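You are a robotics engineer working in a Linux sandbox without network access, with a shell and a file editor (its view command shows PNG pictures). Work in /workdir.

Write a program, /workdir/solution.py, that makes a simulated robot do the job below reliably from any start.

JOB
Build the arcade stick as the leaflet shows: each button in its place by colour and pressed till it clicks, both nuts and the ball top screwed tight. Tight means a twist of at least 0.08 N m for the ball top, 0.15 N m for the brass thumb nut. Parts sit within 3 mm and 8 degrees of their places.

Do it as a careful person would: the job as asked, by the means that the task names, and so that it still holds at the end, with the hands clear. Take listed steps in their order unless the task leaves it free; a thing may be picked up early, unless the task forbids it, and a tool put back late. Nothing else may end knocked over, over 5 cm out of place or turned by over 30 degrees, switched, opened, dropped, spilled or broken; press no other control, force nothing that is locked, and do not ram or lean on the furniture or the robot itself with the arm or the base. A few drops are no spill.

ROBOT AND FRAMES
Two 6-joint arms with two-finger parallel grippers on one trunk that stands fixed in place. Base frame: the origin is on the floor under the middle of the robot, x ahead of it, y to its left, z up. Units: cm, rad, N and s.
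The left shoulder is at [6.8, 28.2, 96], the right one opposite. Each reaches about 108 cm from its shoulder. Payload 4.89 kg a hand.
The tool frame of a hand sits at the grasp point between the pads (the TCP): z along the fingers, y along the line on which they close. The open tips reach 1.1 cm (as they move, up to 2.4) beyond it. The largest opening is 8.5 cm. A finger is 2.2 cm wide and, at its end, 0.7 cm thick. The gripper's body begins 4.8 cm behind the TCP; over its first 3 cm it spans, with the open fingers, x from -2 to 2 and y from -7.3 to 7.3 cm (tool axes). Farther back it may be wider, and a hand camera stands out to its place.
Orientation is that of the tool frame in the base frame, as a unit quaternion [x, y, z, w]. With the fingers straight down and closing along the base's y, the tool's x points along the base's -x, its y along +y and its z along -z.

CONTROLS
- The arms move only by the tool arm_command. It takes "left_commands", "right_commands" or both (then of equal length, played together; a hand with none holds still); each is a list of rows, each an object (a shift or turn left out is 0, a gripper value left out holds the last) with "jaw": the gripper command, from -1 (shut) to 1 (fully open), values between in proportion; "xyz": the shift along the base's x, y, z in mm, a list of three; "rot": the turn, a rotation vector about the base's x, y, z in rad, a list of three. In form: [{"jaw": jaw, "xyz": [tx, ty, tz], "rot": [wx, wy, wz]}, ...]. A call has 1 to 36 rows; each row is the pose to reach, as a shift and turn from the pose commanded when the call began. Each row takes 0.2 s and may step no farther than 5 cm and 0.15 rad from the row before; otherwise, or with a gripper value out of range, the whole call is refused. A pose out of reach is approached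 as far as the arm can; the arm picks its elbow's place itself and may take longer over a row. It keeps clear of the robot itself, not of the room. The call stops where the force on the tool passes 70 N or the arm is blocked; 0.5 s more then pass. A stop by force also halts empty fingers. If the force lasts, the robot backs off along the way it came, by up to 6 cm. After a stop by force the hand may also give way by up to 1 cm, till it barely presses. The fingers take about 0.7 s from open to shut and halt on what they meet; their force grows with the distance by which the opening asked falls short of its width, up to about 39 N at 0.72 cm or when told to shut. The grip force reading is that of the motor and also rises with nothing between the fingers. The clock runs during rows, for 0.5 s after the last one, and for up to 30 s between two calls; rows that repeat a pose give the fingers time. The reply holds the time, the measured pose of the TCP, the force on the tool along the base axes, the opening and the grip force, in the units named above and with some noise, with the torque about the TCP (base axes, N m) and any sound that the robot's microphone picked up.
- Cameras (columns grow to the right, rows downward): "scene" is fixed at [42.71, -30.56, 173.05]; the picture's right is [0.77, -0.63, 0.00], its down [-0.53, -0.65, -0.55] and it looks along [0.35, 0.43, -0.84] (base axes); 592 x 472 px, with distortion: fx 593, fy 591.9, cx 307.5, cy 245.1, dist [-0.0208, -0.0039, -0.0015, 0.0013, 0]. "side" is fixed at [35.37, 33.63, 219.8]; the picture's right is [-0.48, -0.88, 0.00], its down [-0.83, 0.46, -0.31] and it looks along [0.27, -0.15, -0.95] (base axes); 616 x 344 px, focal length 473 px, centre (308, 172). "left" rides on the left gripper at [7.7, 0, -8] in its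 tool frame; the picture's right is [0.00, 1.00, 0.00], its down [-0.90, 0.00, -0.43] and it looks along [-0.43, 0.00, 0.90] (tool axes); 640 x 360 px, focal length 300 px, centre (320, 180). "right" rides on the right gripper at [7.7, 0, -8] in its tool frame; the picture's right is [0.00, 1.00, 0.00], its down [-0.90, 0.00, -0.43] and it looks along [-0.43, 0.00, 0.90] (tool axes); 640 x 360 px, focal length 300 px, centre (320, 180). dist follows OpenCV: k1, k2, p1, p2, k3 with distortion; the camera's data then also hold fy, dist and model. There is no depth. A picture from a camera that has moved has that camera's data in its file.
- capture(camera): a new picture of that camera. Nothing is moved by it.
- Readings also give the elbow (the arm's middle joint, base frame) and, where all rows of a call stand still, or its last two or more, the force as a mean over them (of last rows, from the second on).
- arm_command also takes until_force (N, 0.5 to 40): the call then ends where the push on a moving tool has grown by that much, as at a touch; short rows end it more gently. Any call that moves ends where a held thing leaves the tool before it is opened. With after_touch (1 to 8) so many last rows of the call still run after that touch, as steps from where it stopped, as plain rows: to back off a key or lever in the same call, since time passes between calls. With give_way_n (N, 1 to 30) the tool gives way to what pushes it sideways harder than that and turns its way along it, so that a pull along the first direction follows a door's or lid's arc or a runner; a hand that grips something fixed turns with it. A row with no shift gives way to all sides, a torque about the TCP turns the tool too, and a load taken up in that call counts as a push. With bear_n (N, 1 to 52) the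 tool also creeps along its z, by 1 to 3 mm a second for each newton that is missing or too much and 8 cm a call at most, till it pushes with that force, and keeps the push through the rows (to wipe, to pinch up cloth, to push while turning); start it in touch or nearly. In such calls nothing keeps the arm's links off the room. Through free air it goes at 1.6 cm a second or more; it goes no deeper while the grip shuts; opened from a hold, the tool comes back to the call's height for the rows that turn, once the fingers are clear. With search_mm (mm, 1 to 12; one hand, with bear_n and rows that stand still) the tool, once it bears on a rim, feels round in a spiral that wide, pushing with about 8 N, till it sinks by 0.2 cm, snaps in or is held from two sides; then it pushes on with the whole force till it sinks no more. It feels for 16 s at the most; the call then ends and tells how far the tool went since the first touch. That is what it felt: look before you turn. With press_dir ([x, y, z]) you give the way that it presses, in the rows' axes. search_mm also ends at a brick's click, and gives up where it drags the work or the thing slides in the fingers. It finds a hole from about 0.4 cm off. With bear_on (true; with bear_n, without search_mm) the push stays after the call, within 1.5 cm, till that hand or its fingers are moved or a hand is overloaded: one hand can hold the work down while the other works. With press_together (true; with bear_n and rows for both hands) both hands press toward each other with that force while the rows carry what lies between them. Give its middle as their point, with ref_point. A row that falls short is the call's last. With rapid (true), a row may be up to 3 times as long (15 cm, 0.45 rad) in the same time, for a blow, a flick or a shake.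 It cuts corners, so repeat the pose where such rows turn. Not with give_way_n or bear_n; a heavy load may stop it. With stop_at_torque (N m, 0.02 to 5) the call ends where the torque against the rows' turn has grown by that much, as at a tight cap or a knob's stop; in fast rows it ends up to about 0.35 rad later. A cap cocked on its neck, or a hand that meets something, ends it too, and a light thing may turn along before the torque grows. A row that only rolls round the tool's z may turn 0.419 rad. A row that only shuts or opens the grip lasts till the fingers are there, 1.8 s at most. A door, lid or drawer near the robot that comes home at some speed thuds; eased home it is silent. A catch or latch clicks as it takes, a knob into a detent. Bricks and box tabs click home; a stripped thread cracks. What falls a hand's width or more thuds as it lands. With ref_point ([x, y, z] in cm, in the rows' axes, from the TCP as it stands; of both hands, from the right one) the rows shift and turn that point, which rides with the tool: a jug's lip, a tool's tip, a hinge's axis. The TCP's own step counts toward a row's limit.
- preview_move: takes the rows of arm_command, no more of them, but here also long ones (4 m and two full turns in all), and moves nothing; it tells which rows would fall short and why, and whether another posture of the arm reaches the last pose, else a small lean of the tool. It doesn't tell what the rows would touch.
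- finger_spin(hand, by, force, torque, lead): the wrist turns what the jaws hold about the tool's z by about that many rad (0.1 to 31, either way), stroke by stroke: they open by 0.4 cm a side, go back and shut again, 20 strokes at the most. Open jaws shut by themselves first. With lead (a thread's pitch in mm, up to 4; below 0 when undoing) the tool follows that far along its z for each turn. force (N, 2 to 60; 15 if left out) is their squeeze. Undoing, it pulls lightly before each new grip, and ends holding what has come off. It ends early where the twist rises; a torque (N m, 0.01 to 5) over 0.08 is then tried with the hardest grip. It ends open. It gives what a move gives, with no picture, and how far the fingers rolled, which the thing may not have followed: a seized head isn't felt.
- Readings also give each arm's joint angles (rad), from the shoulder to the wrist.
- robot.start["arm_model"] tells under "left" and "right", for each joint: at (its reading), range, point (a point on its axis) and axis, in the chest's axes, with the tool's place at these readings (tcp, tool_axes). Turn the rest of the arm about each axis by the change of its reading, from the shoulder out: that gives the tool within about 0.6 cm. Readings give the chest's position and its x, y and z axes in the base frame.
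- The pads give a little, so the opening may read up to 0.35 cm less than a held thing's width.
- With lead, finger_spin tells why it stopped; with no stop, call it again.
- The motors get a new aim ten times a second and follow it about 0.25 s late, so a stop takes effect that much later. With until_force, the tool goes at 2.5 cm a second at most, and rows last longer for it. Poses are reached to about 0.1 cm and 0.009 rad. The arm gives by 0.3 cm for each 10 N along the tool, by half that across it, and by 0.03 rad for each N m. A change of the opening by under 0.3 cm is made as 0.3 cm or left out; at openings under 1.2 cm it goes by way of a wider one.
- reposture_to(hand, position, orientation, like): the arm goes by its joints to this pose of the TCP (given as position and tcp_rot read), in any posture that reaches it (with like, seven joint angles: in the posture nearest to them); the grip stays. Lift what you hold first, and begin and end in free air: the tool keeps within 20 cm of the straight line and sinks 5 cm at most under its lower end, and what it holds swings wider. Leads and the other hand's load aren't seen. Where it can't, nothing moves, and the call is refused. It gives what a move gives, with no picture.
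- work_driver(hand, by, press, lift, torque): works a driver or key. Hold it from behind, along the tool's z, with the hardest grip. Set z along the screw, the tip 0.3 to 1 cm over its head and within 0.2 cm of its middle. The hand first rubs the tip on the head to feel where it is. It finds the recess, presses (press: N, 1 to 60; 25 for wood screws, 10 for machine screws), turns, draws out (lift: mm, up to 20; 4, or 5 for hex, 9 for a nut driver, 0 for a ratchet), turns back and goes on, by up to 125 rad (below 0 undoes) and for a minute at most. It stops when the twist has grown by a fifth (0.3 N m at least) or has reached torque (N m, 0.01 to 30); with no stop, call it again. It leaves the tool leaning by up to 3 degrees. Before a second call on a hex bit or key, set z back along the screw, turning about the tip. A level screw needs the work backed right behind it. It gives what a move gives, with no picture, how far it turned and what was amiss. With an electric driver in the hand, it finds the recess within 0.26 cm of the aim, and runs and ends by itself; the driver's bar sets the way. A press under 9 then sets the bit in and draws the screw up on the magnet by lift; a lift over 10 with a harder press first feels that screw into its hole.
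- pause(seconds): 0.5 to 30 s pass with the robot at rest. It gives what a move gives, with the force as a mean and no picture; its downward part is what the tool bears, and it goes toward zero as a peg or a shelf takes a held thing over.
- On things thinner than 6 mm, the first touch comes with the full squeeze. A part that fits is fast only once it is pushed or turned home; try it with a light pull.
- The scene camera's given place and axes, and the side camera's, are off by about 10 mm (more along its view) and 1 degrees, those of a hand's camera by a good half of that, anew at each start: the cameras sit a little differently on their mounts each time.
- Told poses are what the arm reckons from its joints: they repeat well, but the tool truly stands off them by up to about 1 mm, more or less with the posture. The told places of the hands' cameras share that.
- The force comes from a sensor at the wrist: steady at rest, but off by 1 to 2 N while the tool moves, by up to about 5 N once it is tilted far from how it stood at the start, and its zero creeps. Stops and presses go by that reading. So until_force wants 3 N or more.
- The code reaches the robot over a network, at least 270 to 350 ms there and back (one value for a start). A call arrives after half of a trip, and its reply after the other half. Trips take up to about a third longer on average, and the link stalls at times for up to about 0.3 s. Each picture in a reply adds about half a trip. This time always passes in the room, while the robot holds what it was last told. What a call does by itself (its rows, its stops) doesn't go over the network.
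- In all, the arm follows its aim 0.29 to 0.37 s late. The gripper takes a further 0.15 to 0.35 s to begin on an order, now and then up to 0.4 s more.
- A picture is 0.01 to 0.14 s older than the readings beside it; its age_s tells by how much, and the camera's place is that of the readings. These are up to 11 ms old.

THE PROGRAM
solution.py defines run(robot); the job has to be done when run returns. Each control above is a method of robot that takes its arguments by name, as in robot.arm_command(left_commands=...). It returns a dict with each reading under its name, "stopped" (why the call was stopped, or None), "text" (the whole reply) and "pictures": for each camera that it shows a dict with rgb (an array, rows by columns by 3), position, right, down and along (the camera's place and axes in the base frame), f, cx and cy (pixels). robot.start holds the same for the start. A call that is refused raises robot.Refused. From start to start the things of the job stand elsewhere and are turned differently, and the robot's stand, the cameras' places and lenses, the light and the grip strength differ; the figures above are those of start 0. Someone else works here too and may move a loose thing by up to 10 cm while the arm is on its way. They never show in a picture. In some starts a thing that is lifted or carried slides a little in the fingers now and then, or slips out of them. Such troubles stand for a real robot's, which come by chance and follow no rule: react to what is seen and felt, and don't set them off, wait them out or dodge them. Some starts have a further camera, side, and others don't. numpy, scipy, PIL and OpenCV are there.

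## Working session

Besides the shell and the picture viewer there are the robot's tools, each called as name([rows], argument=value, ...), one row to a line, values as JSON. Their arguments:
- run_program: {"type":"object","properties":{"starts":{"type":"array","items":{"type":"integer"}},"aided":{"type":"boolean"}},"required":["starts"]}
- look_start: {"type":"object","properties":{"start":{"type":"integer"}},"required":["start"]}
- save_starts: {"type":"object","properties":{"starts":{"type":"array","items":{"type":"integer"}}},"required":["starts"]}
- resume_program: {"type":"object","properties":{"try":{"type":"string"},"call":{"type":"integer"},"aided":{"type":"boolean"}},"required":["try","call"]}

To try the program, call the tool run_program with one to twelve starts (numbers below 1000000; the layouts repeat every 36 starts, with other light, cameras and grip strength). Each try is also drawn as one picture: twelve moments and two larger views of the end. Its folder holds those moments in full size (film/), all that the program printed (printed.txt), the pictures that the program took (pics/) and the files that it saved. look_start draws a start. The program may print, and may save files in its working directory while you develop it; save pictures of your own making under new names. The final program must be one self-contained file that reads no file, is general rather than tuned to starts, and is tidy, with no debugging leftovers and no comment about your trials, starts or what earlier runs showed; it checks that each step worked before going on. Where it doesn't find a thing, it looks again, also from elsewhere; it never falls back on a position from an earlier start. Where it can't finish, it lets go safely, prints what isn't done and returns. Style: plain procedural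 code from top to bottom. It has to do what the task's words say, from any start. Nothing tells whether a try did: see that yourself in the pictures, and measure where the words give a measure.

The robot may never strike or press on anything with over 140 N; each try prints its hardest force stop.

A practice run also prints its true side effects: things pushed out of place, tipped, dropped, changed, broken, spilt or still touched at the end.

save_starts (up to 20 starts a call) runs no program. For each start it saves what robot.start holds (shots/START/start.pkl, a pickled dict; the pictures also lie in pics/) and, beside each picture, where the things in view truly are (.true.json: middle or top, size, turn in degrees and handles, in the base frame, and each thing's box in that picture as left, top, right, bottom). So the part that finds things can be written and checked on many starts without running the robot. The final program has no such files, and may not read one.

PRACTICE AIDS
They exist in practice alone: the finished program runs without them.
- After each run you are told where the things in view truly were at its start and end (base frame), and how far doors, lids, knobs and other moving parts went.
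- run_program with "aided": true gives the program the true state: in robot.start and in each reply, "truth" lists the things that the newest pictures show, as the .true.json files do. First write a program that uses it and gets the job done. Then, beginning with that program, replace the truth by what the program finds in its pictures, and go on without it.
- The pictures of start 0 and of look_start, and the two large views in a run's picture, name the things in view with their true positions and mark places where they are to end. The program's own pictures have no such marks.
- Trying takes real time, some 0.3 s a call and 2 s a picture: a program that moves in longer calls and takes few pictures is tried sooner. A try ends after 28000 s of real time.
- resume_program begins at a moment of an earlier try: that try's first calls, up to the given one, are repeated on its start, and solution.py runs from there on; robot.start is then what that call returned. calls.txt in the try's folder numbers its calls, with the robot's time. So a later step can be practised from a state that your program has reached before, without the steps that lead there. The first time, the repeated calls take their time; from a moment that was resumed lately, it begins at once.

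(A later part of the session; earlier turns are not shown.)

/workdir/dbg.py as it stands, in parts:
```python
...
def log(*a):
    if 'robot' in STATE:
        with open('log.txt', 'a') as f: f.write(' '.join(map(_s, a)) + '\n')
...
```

run_program(starts=[36,58])

```text
start 36: the program ran to its end; ended at 3109 s after 1184 calls; force stops 0; side effects: none; picture: runs/017_start36/film.png
truly, at the start (base frame, cm): arcade stick case middle [86.4, 20.0, 78.9], turned -90.0 degrees; lever unit middle [65.6, 60.1, 79.8], turned -164.0 degrees; button panel middle [87.4, 51.0, 78.0], turned -90.0 degrees; shaft sleeve middle [70.6, 32.9, 77.7], turned 31.0 degrees; dust washer middle [68.9, 23.5, 77.9], turned -90.0 degrees; arcade button middle [94.5, -17.3, 77.1], turned -135.0 degrees; arcade button middle [76.5, 0.5, 77.1], turned 100.0 degrees; arcade button middle [94.4, -0.5, 77.1], turned -90.0 degrees; arcade button middle [83.4, -12.1, 77.1], turned -88.0 degrees; arcade button middle [79.4, -7.3, 77.1], turned -90.0 degrees; arcade button middle [86.9, -7.3, 77.1], turned -90.0 degrees; arcade button middle [89.7, -28.8, 76.6], turned 17.0 degrees; arcade button middle [94.4, -7.3, 77.1], turned -90.0 degrees; small arcade button middle [100.9, -9.7, 77.1], turned 14.0 degrees; small arcade button middle [86.9, -0.5, 77.1], turned -90.0 degrees; ball top middle [68.9, 18.0, 78.3], turned -90.0 degrees
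truly, at the end (base frame, cm): arcade stick case middle [86.4, 19.9, 78.9], turned -90.0 degrees; lever unit middle [85.9, 27.7, 80.6], turned 90.0 degrees; button panel middle [86.4, 19.8, 81.0], turned -90.0 degrees; shaft sleeve middle [70.7, 32.8, 77.7], turned 31.0 degrees; dust washer middle [68.9, 23.4, 77.9], turned -90.0 degrees; arcade button middle [94.5, -17.4, 77.1], turned -135.0 degrees; arcade button middle [76.5, 0.4, 77.1], turned 100.0 degrees; arcade button middle [94.4, -0.6, 77.1], turned -90.0 degrees; arcade button middle [83.4, -12.2, 77.1], turned -88.0 degrees; arcade button middle [79.4, -7.4, 77.1], turned -90.0 degrees; arcade button middle [86.9, -7.4, 77.1], turned -90.0 degrees; arcade button middle [89.7, -28.8, 76.6], turned 17.0 degrees; arcade button middle [94.4, -7.4, 77.1], turned -90.0 degrees; small arcade button middle [91.8, 13.3, 80.5], turned 39.0 degrees; small arcade button middle [91.8, 17.1, 80.5], turned -114.0 degrees; ball top middle [68.9, 17.9, 78.3], turned -90.0 degrees
Trouble with the white small button at (6.5, 5.5): the small button is not seen in its place.
Trouble with the white small button at (6.5, 5.5): no loose white small button was found.
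Trouble with the white small button at (6.5, 5.5): no loose white small button was found.
Trouble with the white small button at (6.5, 5.5): no loose white small button was found.
Trouble with the white small button at (6.5, 5.5): no loose white small button was found.
Not done: the white small button at (6.5, 5.5)

start 58: the program ran to its end; ended at 1278 s after 442 calls; force stops 0; side effects: none; picture: runs/017_start58/film.png
truly, at the start (base frame, cm): arcade stick case middle [78.8, 4.0, 78.9], turned 83.0 degrees; lever unit middle [62.5, 38.5, 79.8], turned 5.0 degrees; button panel middle [82.4, 36.0, 78.0], turned -90.0 degrees; shaft sleeve middle [60.2, 4.0, 77.7], turned -154.0 degrees; dust washer middle [63.9, 8.5, 77.9], turned -90.0 degrees; arcade button middle [95.2, -40.4, 77.1], turned -45.0 degrees; arcade button middle [74.4, -15.5, 77.1], turned -90.0 degrees; arcade button middle [92.1, -14.5, 77.1], turned -103.0 degrees; arcade button middle [85.9, -27.8, 77.1], turned 167.0 degrees; arcade button middle [74.4, -24.2, 77.1], turned 124.0 degrees; arcade button middle [81.9, -22.3, 77.1], turned -90.0 degrees; arcade button middle [81.9, -42.3, 76.8], turned 122.0 degrees; arcade button middle [89.9, -20.2, 77.1], turned 57.0 degrees; small arcade button middle [94.2, -26.4, 77.1], turned 106.0 degrees; small arcade button middle [81.1, -14.4, 77.1], turned -176.0 degrees; ball top middle [63.9, 3.0, 78.3], turned -90.0 degrees
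truly, at the end (base frame, cm): arcade stick case middle [78.8, 4.0, 78.9], turned 83.0 degrees; lever unit middle [78.5, -3.8, 80.6], turned -97.0 degrees; button panel middle [78.9, 3.9, 81.0], turned 83.0 degrees; shaft sleeve middle [60.2, 4.0, 77.7], turned -154.0 degrees; dust washer middle [63.9, 8.5, 77.9], turned -90.0 degrees; arcade button middle [95.2, -40.4, 77.1], turned -45.0 degrees; arcade button middle [74.4, -15.5, 77.1], turned -90.0 degrees; arcade button middle [92.1, -14.5, 77.1], turned -103.0 degrees; arcade button middle [85.9, -27.8, 77.1], turned 167.0 degrees; arcade button middle [74.4, -24.2, 77.1], turned 124.0 degrees; arcade button middle [81.9, -22.3, 77.1], turned -90.0 degrees; arcade button middle [81.9, -42.5, 76.8], turned 120.0 degrees; arcade button middle [89.9, -20.2, 77.1], turned 57.0 degrees; small arcade button middle [73.8, 7.3, 80.5], turned 148.0 degrees; small arcade button middle [81.4, -14.6, 77.1], turned -178.0 degrees; ball top middle [63.9, 3.0, 78.3], turned -90.0 degrees
Trouble with the white small button at (2.7, 5.5): the small button is not seen in its place.
Trouble with the white small button at (2.7, 5.5): the small button did not go into its place.
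Trouble with the white small button at (2.7, 5.5): the small button did not go into its place.
Trouble with the white small button at (2.7, 5.5): the small button did not go into its place.
Trouble with the white small button at (2.7, 5.5): the small button did not go into its place.
Not done: the white small button at (2.7, 5.5); the white small button at (6.5, 5.5)
```

```bash
cd /workdir && cat > lg.sh <<'E'
#!/bin/bash
# lg.sh run from to : log without picture/spot lines
grep -v '\[pic' runs/$1*/log.txt | grep -v -E "^spots|^  identify|^large|${4:-^xxx}" | sed -n "$2,$3p" | cut -c1-190
E
chmod +x lg.sh; ./lg.sh 017_start36 1 125
```

```text
== finding the case, the panel and the lever unit left 8 try 0 call 0 t 0.00 real 0
leaflet [104.85  -1.5   75.5 ] [107.85  41.    75.5 ]
mount left [-0.12  0.3   0.22 -0.28 -0.06  0.22] [87.43 50.97 78.22] -90.02 0.94 5
leaflet [104.93  -4.    75.5 ] [107.93  40.5   75.5 ]
mat (81.40 20.00) (39.60 91.20) 0.00
== the lever unit left 7 try 0 call 27 t 59.40 real 88
examined case [86.42 19.96 80.88] -90.05 0.82
examined lever [65.6  60.07 78.79] 16.14 0.82
take left lever lean [0. 0.] cost 0.18 roll -13.16
  hover [ 0.03  0.   -0.  ] 0.84 False
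  width 4.99 landing [-0.04 -0.01 -0.  ]
  in hand [ 0.    0.02 -0.  ] [-0.04 -0.02  0.  ] 0.74
  base [ 0.01  0.03 -0.  ] 0.03 0.67
  aim miss [ 0.04 -0.04  0.02] [ 0.06  0.21 -0.18]
  short -0.03 [ 0.05 -0.05 -0.03] (0.70 0.10 0.70)
placed lever [ 0.01 -0.03  0.01] -0.18 0.85
== the panel left 6 try 0 call 51 t 117.20 real 173
examined case [86.42 19.97 80.89] -90.05 0.75
examined panel [87.45 50.95 78.22] -90.06 0.88
take left panel lean [0. 0.] cost 0.29 roll 73.05
  hover [-0.02  0.02  0.01] 0.92 False
  width 0.97 landing [ 0.01 -0.04  0.  ]
  in hand [-0.07 -0.01 -0.  ] [ 0.06 -0.02 -0.07] 0.87
  aim miss [-0.04 -0.07 -0.02] [0.02 0.1  0.05]
  short -0.08 [-0.03 -0.04 -0.08] (0.10 -0.80 -0.70)
placed panel [-0.06 -0.1  -0.03] 0.02 0.91
== finding the small parts left 5 try 0 call 74 t 170.10 real 259
mount right [ 0.21 -0.66 -1.62  0.53 -0.41 -0.29] [86.26 19.93 81.24] -90.03 0.85 4
mat (81.40 20.00) (91.20 39.60) 90.00
== the yellow nut at (-13.1, -7.0) left 4 try 0 call 103 t 244.60 real 360
inspected yellow [94.4  -0.75 77.1 ] (button [94.32 -0.46 77.15] 0 1.15 0.05)
inspected yellow [86.9 -7.5 77.1] (button [86.83 -7.26 77.17] 0 1.12 0.07)
inspected yellow [65.65  7.25 77.1 ] (nut [65.62  7.36 76.67] 0 1.33 0.03)
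take left nut lean [-18. -18.] cost 1.63 roll 23.15
  hover [ 0.06 -0.01  0.  ] 0.77 0.88
  width 2.35 landing [-0.03 -0.01  0.03]
  in hand [-0.   -0.   -0.01] [-0.01  0.35  0.  ] 0.69
  base [-0.03  0.01  0.  ] 0.01 0.91
  aim miss [ 0.   -0.05  0.01] [ 0.02 -0.23  0.08]
  short 0.39 [-0.01 -0.06  0.39] (0.00 0.70 0.20)
  searched -0.11 [ 0.1   0.11 -0.11]
  screw 6 6
  stroke 1.60 True (-2.30 -0.40 3.00) (-0.09 0.13 -0.03) 2.35 -0.04
  stroke 4.70 True (-4.20 -0.70 0.40) (0.01 0.08 -0.01) 2.35 -0.14
  stroke 7.90 True (-3.00 0.10 0.20) (-0.06 0.16 -0.04) 2.35 -0.16
  stroke 11.00 True (-3.60 0.10 0.30) (-0.08 0.15 -0.03) 2.35 -0.18
  stroke 14.10 True (-2.60 0.10 0.30) (-0.04 0.11 -0.03) 2.35 -0.25
  stroke 17.30 True (-0.60 0.40 0.10) (-0.06 0.10 -0.01) 2.35 -0.31
  stroke 20.40 True (-2.40 -0.40 0.30) (-0.07 0.10 -0.02) 2.35 -0.33
  stroke 23.60 True (-2.20 -0.40 1.00) (-0.03 0.05 -0.02) 2.35 -0.35
  stroke 26.70 True (-2.80 -0.50 0.40) (-0.05 0.07 -0.02) 2.35 -0.42
  stroke 29.80 True (-2.30 -0.80 0.30) (-0.08 0.11 -0.04) 2.35 -0.49
  stroke 33.00 True (1.10 0.90 0.40) (-0.09 0.15 -0.03) 2.35 -0.51
  stroke 36.10 True (1.60 1.00 3.00) (-0.06 0.21 -0.03) 2.35 -0.48
  stroke 38.00 False (0.80 -0.60 -0.70) (0.12 -0.11 -0.26) 2.35 -0.59
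  stroke 38.00 False (2.10 -1.80 -0.90) (0.31 0.17 -0.19) 2.29 -0.50
  turned 38.02
  confirm [ 0.02  0.02 -0.02] 0.38 0.67
== the yellow nut at (13.1, 7.0) left 3 try 0 call 185 t 509.10 real 1004
  hole contrast 0.01 [-0.85  0.3  -0.44]
inspected yellow [69.15 12.25 78.1 ] (nut [68.94 12.47 77.73] 0 1.08 0.03)
take left nut lean [-24. -24.] cost 2.11 roll 17.27
  hover [-0.03 -0.   -0.  ] 0.79 0.58
  width 2.35 landing [ 0.03 -0.    0.05]
  in hand [ 0.01 -0.    0.01] [ 0.02  0.45 -0.01] 0.67
  base [-0.    0.01 -0.  ] -0.02 0.87
  aim miss [ 0.06 -0.02  0.01] [0.07 0.45 0.21]
  short 0.01 [0.07 0.05 0.01] (-1.10 1.10 -1.00)
  screw 3 4
  stroke 1.00 True (3.20 3.00 -0.50) (-0.07 0.10 0.02) 2.29 -0.05
  stroke 2.90 True (0.00 5.40 2.10) (-0.17 0.07 0.00) 2.35 -0.02
  stroke 4.70 True (0.30 5.60 -0.10) (-0.12 0.05 -0.01) 2.29 -0.09
  stroke 6.60 True (0.20 6.00 0.00) (-0.15 0.08 -0.04) 2.35 -0.11
  stroke 8.40 True (-0.80 5.20 0.20) (0.00 0.17 -0.02) 2.29 -0.13
  stroke 10.20 True (2.80 2.60 0.20) (-0.12 -0.03 0.02) 2.35 -0.17
  stroke 12.10 True (-1.70 4.90 0.40) (0.00 0.10 0.01) 2.29 -0.17
  stroke 13.90 True (-1.20 4.20 0.60) (-0.07 0.07 -0.02) 2.35 -0.22
  stroke 15.70 True (1.20 3.00 0.30) (-0.09 -0.15 0.00) 2.29 -0.20
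  stroke 17.60 True (2.00 2.90 0.30) (-0.15 0.07 -0.01) 2.35 -0.22
  stroke 19.40 True (2.60 3.30 0.10) (-0.23 0.01 -0.03) 2.29 -0.23
  stroke 21.30 True (1.00 3.00 0.30) (-0.20 -0.08 0.03) 2.35 -0.27
  stroke 23.10 True (1.60 2.10 0.40) (-0.16 0.00 0.02) 2.29 -0.31
  stroke 24.90 True (2.10 1.20 0.20) (-0.22 0.07 -0.03) 2.35 -0.34
  stroke 26.80 True (0.90 2.20 0.40) (-0.16 0.03 -0.01) 2.29 -0.32
  stroke 28.60 True (2.00 1.90 0.90) (-0.12 0.07 0.00) 2.35 -0.35
  stroke 30.40 True (0.40 1.60 0.40) (-0.15 -0.04 0.03) 2.29 -0.40
  stroke 32.30 True (1.30 1.60 0.10) (-0.11 0.02 0.01) 2.35 -0.41
  stroke 34.10 True (1.90 2.20 0.50) (-0.20 0.05 -0.01) 2.29 -0.40
  stroke 35.90 True (1.50 2.50 0.70) (-0.19 0.05 0.00) 2.35 -0.43
  stroke 37.80 True (2.70 1.40 0.60) (-0.16 0.02 0.23) 2.29 -0.46
  stroke 38.00 False (2.00 -0.60 -1.00) (-0.09 -0.28 -0.24) 2.35 -0.46
  stroke 38.00 False (1.60 -2.30 -1.00) (0.09 -0.13 -0.14) 2.31 -0.52
  turned 38.01
  confirm [ 0.01 -0.02 -0.05] 0.79 0.86
== the white small button at (2.7, 5.5) left 2 try 0 call 291 t 783.10 real 1628
inspected white [87.15 -0.75 77.8 ] (small button [86.95 -0.57 77.13] 0 1.05 0.02)
take left small button lean [-12. -12.] cost 0.59 roll 30.26
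  hover [ 0. -0.  0.] 0.62 0.55
  width 2.68 landing [ 0.02  0.02 -0.03]
  in hand [-0.01 -0.    0.03] [-0.02 -0.2   0.  ] 0.44
  base [ 0.01 -0.09 -0.  ] -0.21 0.89
  aim miss [ 0.03  0.02 -0.04] [-0.01  0.09 -0.04]
  short -0.15 [ 0.05  0.   -0.15] (0.40 0.00 -0.40)
  press 25 touch 0.15 [ 0.03 -0.03 -0.02] True
  confirm [-0.   -0.01 -0.01] 0.35 -0.11
== the white small button at (6.5, 5.5) left 1 try 0 call 312 t 824.50 real 1686
inspected white [101.15  -9.75  77.8 ] (small button [100.84  -9.69  77.09] 0 1.01 0.01)
take right small button lean [-36. -36.] cost 3.31 roll -0.06
  hover [0.05 0.04 0.  ] 0.55 0.28
  width 2.73 landing [ 0.08 -0.04 -0.04]
  in hand [-0.01  0.02 -0.02] [ 0.01  0.04 -0.01] 0.50
  base [-0.15  0.08 -0.  ] 0.05 0.75
  aim miss [ 0.1   0.02 -0.02] [ 0.31 -0.17 -0.26]
  short -0.10 [ 0.07 -0.01 -0.1 ] (3.00 -0.60 3.20)
  press 25 touch 0.06 [ 0.04 -0.01  0.01] False
  press 38 touch 0.06 [-0.02 -0.05 -0.1 ] True
  confirm [ 0.   -0.01 -0.01] 0.30 0.09
TROUBLE the small button is not seen in its place
== the white small button at (6.5, 5.5) left 1 try 1 call 339 t 889.00 real 1784
inspected white [104.4    0.25  77.2 ] None
inspected white [104.4   17.75  77.2 ] None
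inspected white [104.4  39.5  77.2] None
inspected white [104.15  27.    77.2 ] None
inspected white [59.65 16.   77.2 ] None
inspected white [103.9    9.75  77.2 ] None
```

```bash
cd /workdir && cat runs/013_start4/printed.txt | head -3; ls -l --time-style=full-iso runs/013_start*/truth.pkl runs/013_start*/R0.pkl runs/017*/step0[18].pkl runs/017*/log.txt | awk '{print $7,$9}'; nproc; ./lg.sh 017_start58 1 200 '^  stroke' | sed -n '14,75p'; grep -E 'snap|search' runs/017_start36/moves.txt | cut -c1-330 | head -5
```

```text
real 51.781463384628296
00:40:43.303606461 runs/013_start10/R0.pkl
00:41:33.468489781 runs/013_start10/truth.pkl
00:40:23.847433440 runs/013_start18/R0.pkl
00:41:16.373357790 runs/013_start18/truth.pkl
00:40:23.931085155 runs/013_start22/R0.pkl
00:41:16.436449626 runs/013_start22/truth.pkl
00:40:02.011818552 runs/013_start32/R0.pkl
00:40:53.866393071 runs/013_start32/truth.pkl
00:40:22.915427266 runs/013_start33/R0.pkl
00:41:11.950080063 runs/013_start33/truth.pkl
00:40:01.946157531 runs/013_start34/R0.pkl
00:40:54.631868245 runs/013_start34/truth.pkl
00:40:01.954130085 runs/013_start4/R0.pkl
00:40:51.669468922 runs/013_start4/truth.pkl
00:40:22.723818817 runs/013_start5/R0.pkl
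00:41:11.208959967 runs/013_start5/truth.pkl
00:40:02.765205017 runs/013_start9/R0.pkl
00:40:48.723130598 runs/013_start9/truth.pkl
04:02:50.783821786 runs/017_start36/log.txt
03:16:14.541457356 runs/017_start36/step01.pkl
02:48:08.640353783 runs/017_start36/step08.pkl
03:41:13.529348679 runs/017_start58/log.txt
02:48:08.770874945 runs/017_start58/step08.pkl
2
  aim miss [-0.04 -0.04 -0.05] [-0.27  0.07  0.24]
  short 0.05 [ 0.02 -0.08  0.05] (-0.50 -0.20 0.80)
placed lever [-0.02 -0.03  0.02] -179.95 0.85
== the panel left 6 try 0 call 51 t 117.80 real 186
examined case [78.78  3.97 80.84] 82.80 0.71
examined panel [82.38 35.97 78.23] -90.16 0.84
take left panel lean [0. 0.] cost 0.28 roll 83.25
  hover [ 0.    0.02 -0.  ] 0.89 False
  width 0.97 landing [ 0.03  0.01 -0.  ]
  in hand [ 0.03 -0.    0.02] [-0.03 -0.1   0.18] 0.89
  aim miss [ 0.1  -0.01 -0.05] [ 0.04 -0.35  0.03]
  short -0.02 [ 0.09 -0.   -0.02] (0.40 -0.30 -0.80)
placed panel [ 0.09 -0.04  0.  ] -0.01 0.87
== finding the small parts left 5 try 0 call 75 t 177.10 real 294
mount right [-0.3   0.5   0.53  0.38 -0.63  0.14] [78.9   3.86 81.23] 82.87 0.90 5
mat (76.20 4.80) (91.20 39.60) 90.00
== the yellow nut at (-13.1, -7.0) left 4 try 0 call 103 t 241.40 real 387
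inspected yellow [ 58.2  -11.45  77.1 ] (nut [ 58.29 -11.42  76.68] 0 1.25 0.02)
take left nut lean [-24. -24.] cost 1.71 roll -17.33
  hover [-0.02  0.04 -0.  ] 0.78 0.81
  width 2.27 landing [ 0.04 -0.08  0.02]
  in hand [-0.01  0.    0.01] [-0.01  0.47  0.01] 0.62
  base [ 0.    0.05 -0.  ] -0.08 0.79
  aim miss [ 0.06 -0.04  0.02] [0.42 0.16 0.04]
  short 0.39 [ 0.05 -0.05  0.39] (-0.50 0.10 -0.60)
  searched -0.06 [-0.01  0.01 -0.06]
  screw 3 4
  turned 38.42
  confirm [-0.04  0.   -0.03] 0.73 0.85
== the yellow nut at (13.1, 7.0) left 3 try 0 call 210 t 524.80 real 1246
inspected yellow [ 81.95 -22.7   77.1 ] (button [ 81.89 -22.38  77.05] 0 1.16 0.06)
inspected yellow [57.45 -4.45 77.1 ] (nut [57.49 -4.33 76.66] 0 1.29 0.04)
take left nut lean [0. 0.] cost 0.11 roll -6.31
  hover [-0.01  0.03 -0.  ] 0.79 0.72
  width 2.35 landing [-0.01  0.03  0.03]
  in hand [ 0. -0.  0.] [ 0.01  0.13 -0.  ] 0.67
  base [-0.05 -0.05  0.  ] 0.10 0.90
  aim miss [-0.04 -0.04  0.05] [ 0.16  0.14 -0.29]
  short -0.07 [-0.04  0.   -0.07] (0.80 0.50 0.10)
  screw 6 6
  turned 37.78
  confirm [-0.03  0.02 -0.05] 0.78 0.85
== the white small button at (2.7, 5.5) left 2 try 0 call 287 t 770.30 real 1786
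inspected white [ 94.2  -26.45  77.8 ] (small button [ 94.18 -26.51  77.1 ] 0 0.98 0.00)
take right small button lean [-6. -6.] cost 0.20 roll -7.82
  hover [0.02 0.02 0.  ] 0.48 0.77
  width 2.73 landing [-0.08 -0.   -0.03]
  in hand [0.   0.01 0.01] [ 0.   -0.43 -0.  ] 0.44
  base [ 0.07 -0.11 -0.  ] -0.10 0.89
  aim miss [-0.01  0.04 -0.02] [-0.19 -0.17  0.18]
  short -0.12 [-0.02  0.07 -0.12] (-1.00 1.00 -0.90)
  press 25 touch 0.09 [-0.07  0.03 -0.05] True
  confirm [-0.    0.   -0.06] 0.19 0.01
TROUBLE the small button is not seen in its place
== the white small button at (2.7, 5.5) left 2 try 1 call 313 t 830.90 real 1887
inspected white [ 81.2 -14.7  77.8] (small button [ 81.16 -14.47  77.02] 0 1.00 0.08)
take right small button lean [0. 0.] cost 0.13 roll 67.29
  hover [-0.05 -0.04  0.  ] 0.48 0.63
  width 2.73 landing [ 0.07 -0.03 -0.03]
  in hand [-0.04 -0.   -0.04] [-0.06 -0.43 -0.  ] 0.33
  base [ 0.04 -0.01 -0.  ] 0.04 0.86
  aim miss [0.03 0.01 0.22] [ 0.02  0.11 -0.45]
128 312.50 left 3 None {'bear_n': 10, 'search_mm': 4, 'press_dir': [0, 0, -1]} [78.9 33.1 84.9] miss [ 0.11  0.17 -0.5 ] [-0.19  0.24 -0.26] F (-0.10 0.20 0.70) w 2.35 stopped in row 3 (left hand): it sank and bears again, or is held from two sides; the commanded pose is now the measured one (the left tool went since the first t
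309 821.10 left 8 None {'bear_n': 25, 'press_dir': [0, 0, -1]} [92.43 16.9  84.62] miss [-0.02 -0.01 -0.17] [ 0.08 -0.24  0.02] F (-4.80 1.50 23.60) w 0.00 None (heard: snap)
334 882.50 right 8 None {'bear_n': 38, 'press_dir': [0, 0, -1]} [91.22 13.08 84.56] miss [-0.06 -0.04 -0.11] [ 0.06 -0.36  0.11] F (-5.80 -4.90 38.40) w 0.00 None (heard: snap)
```

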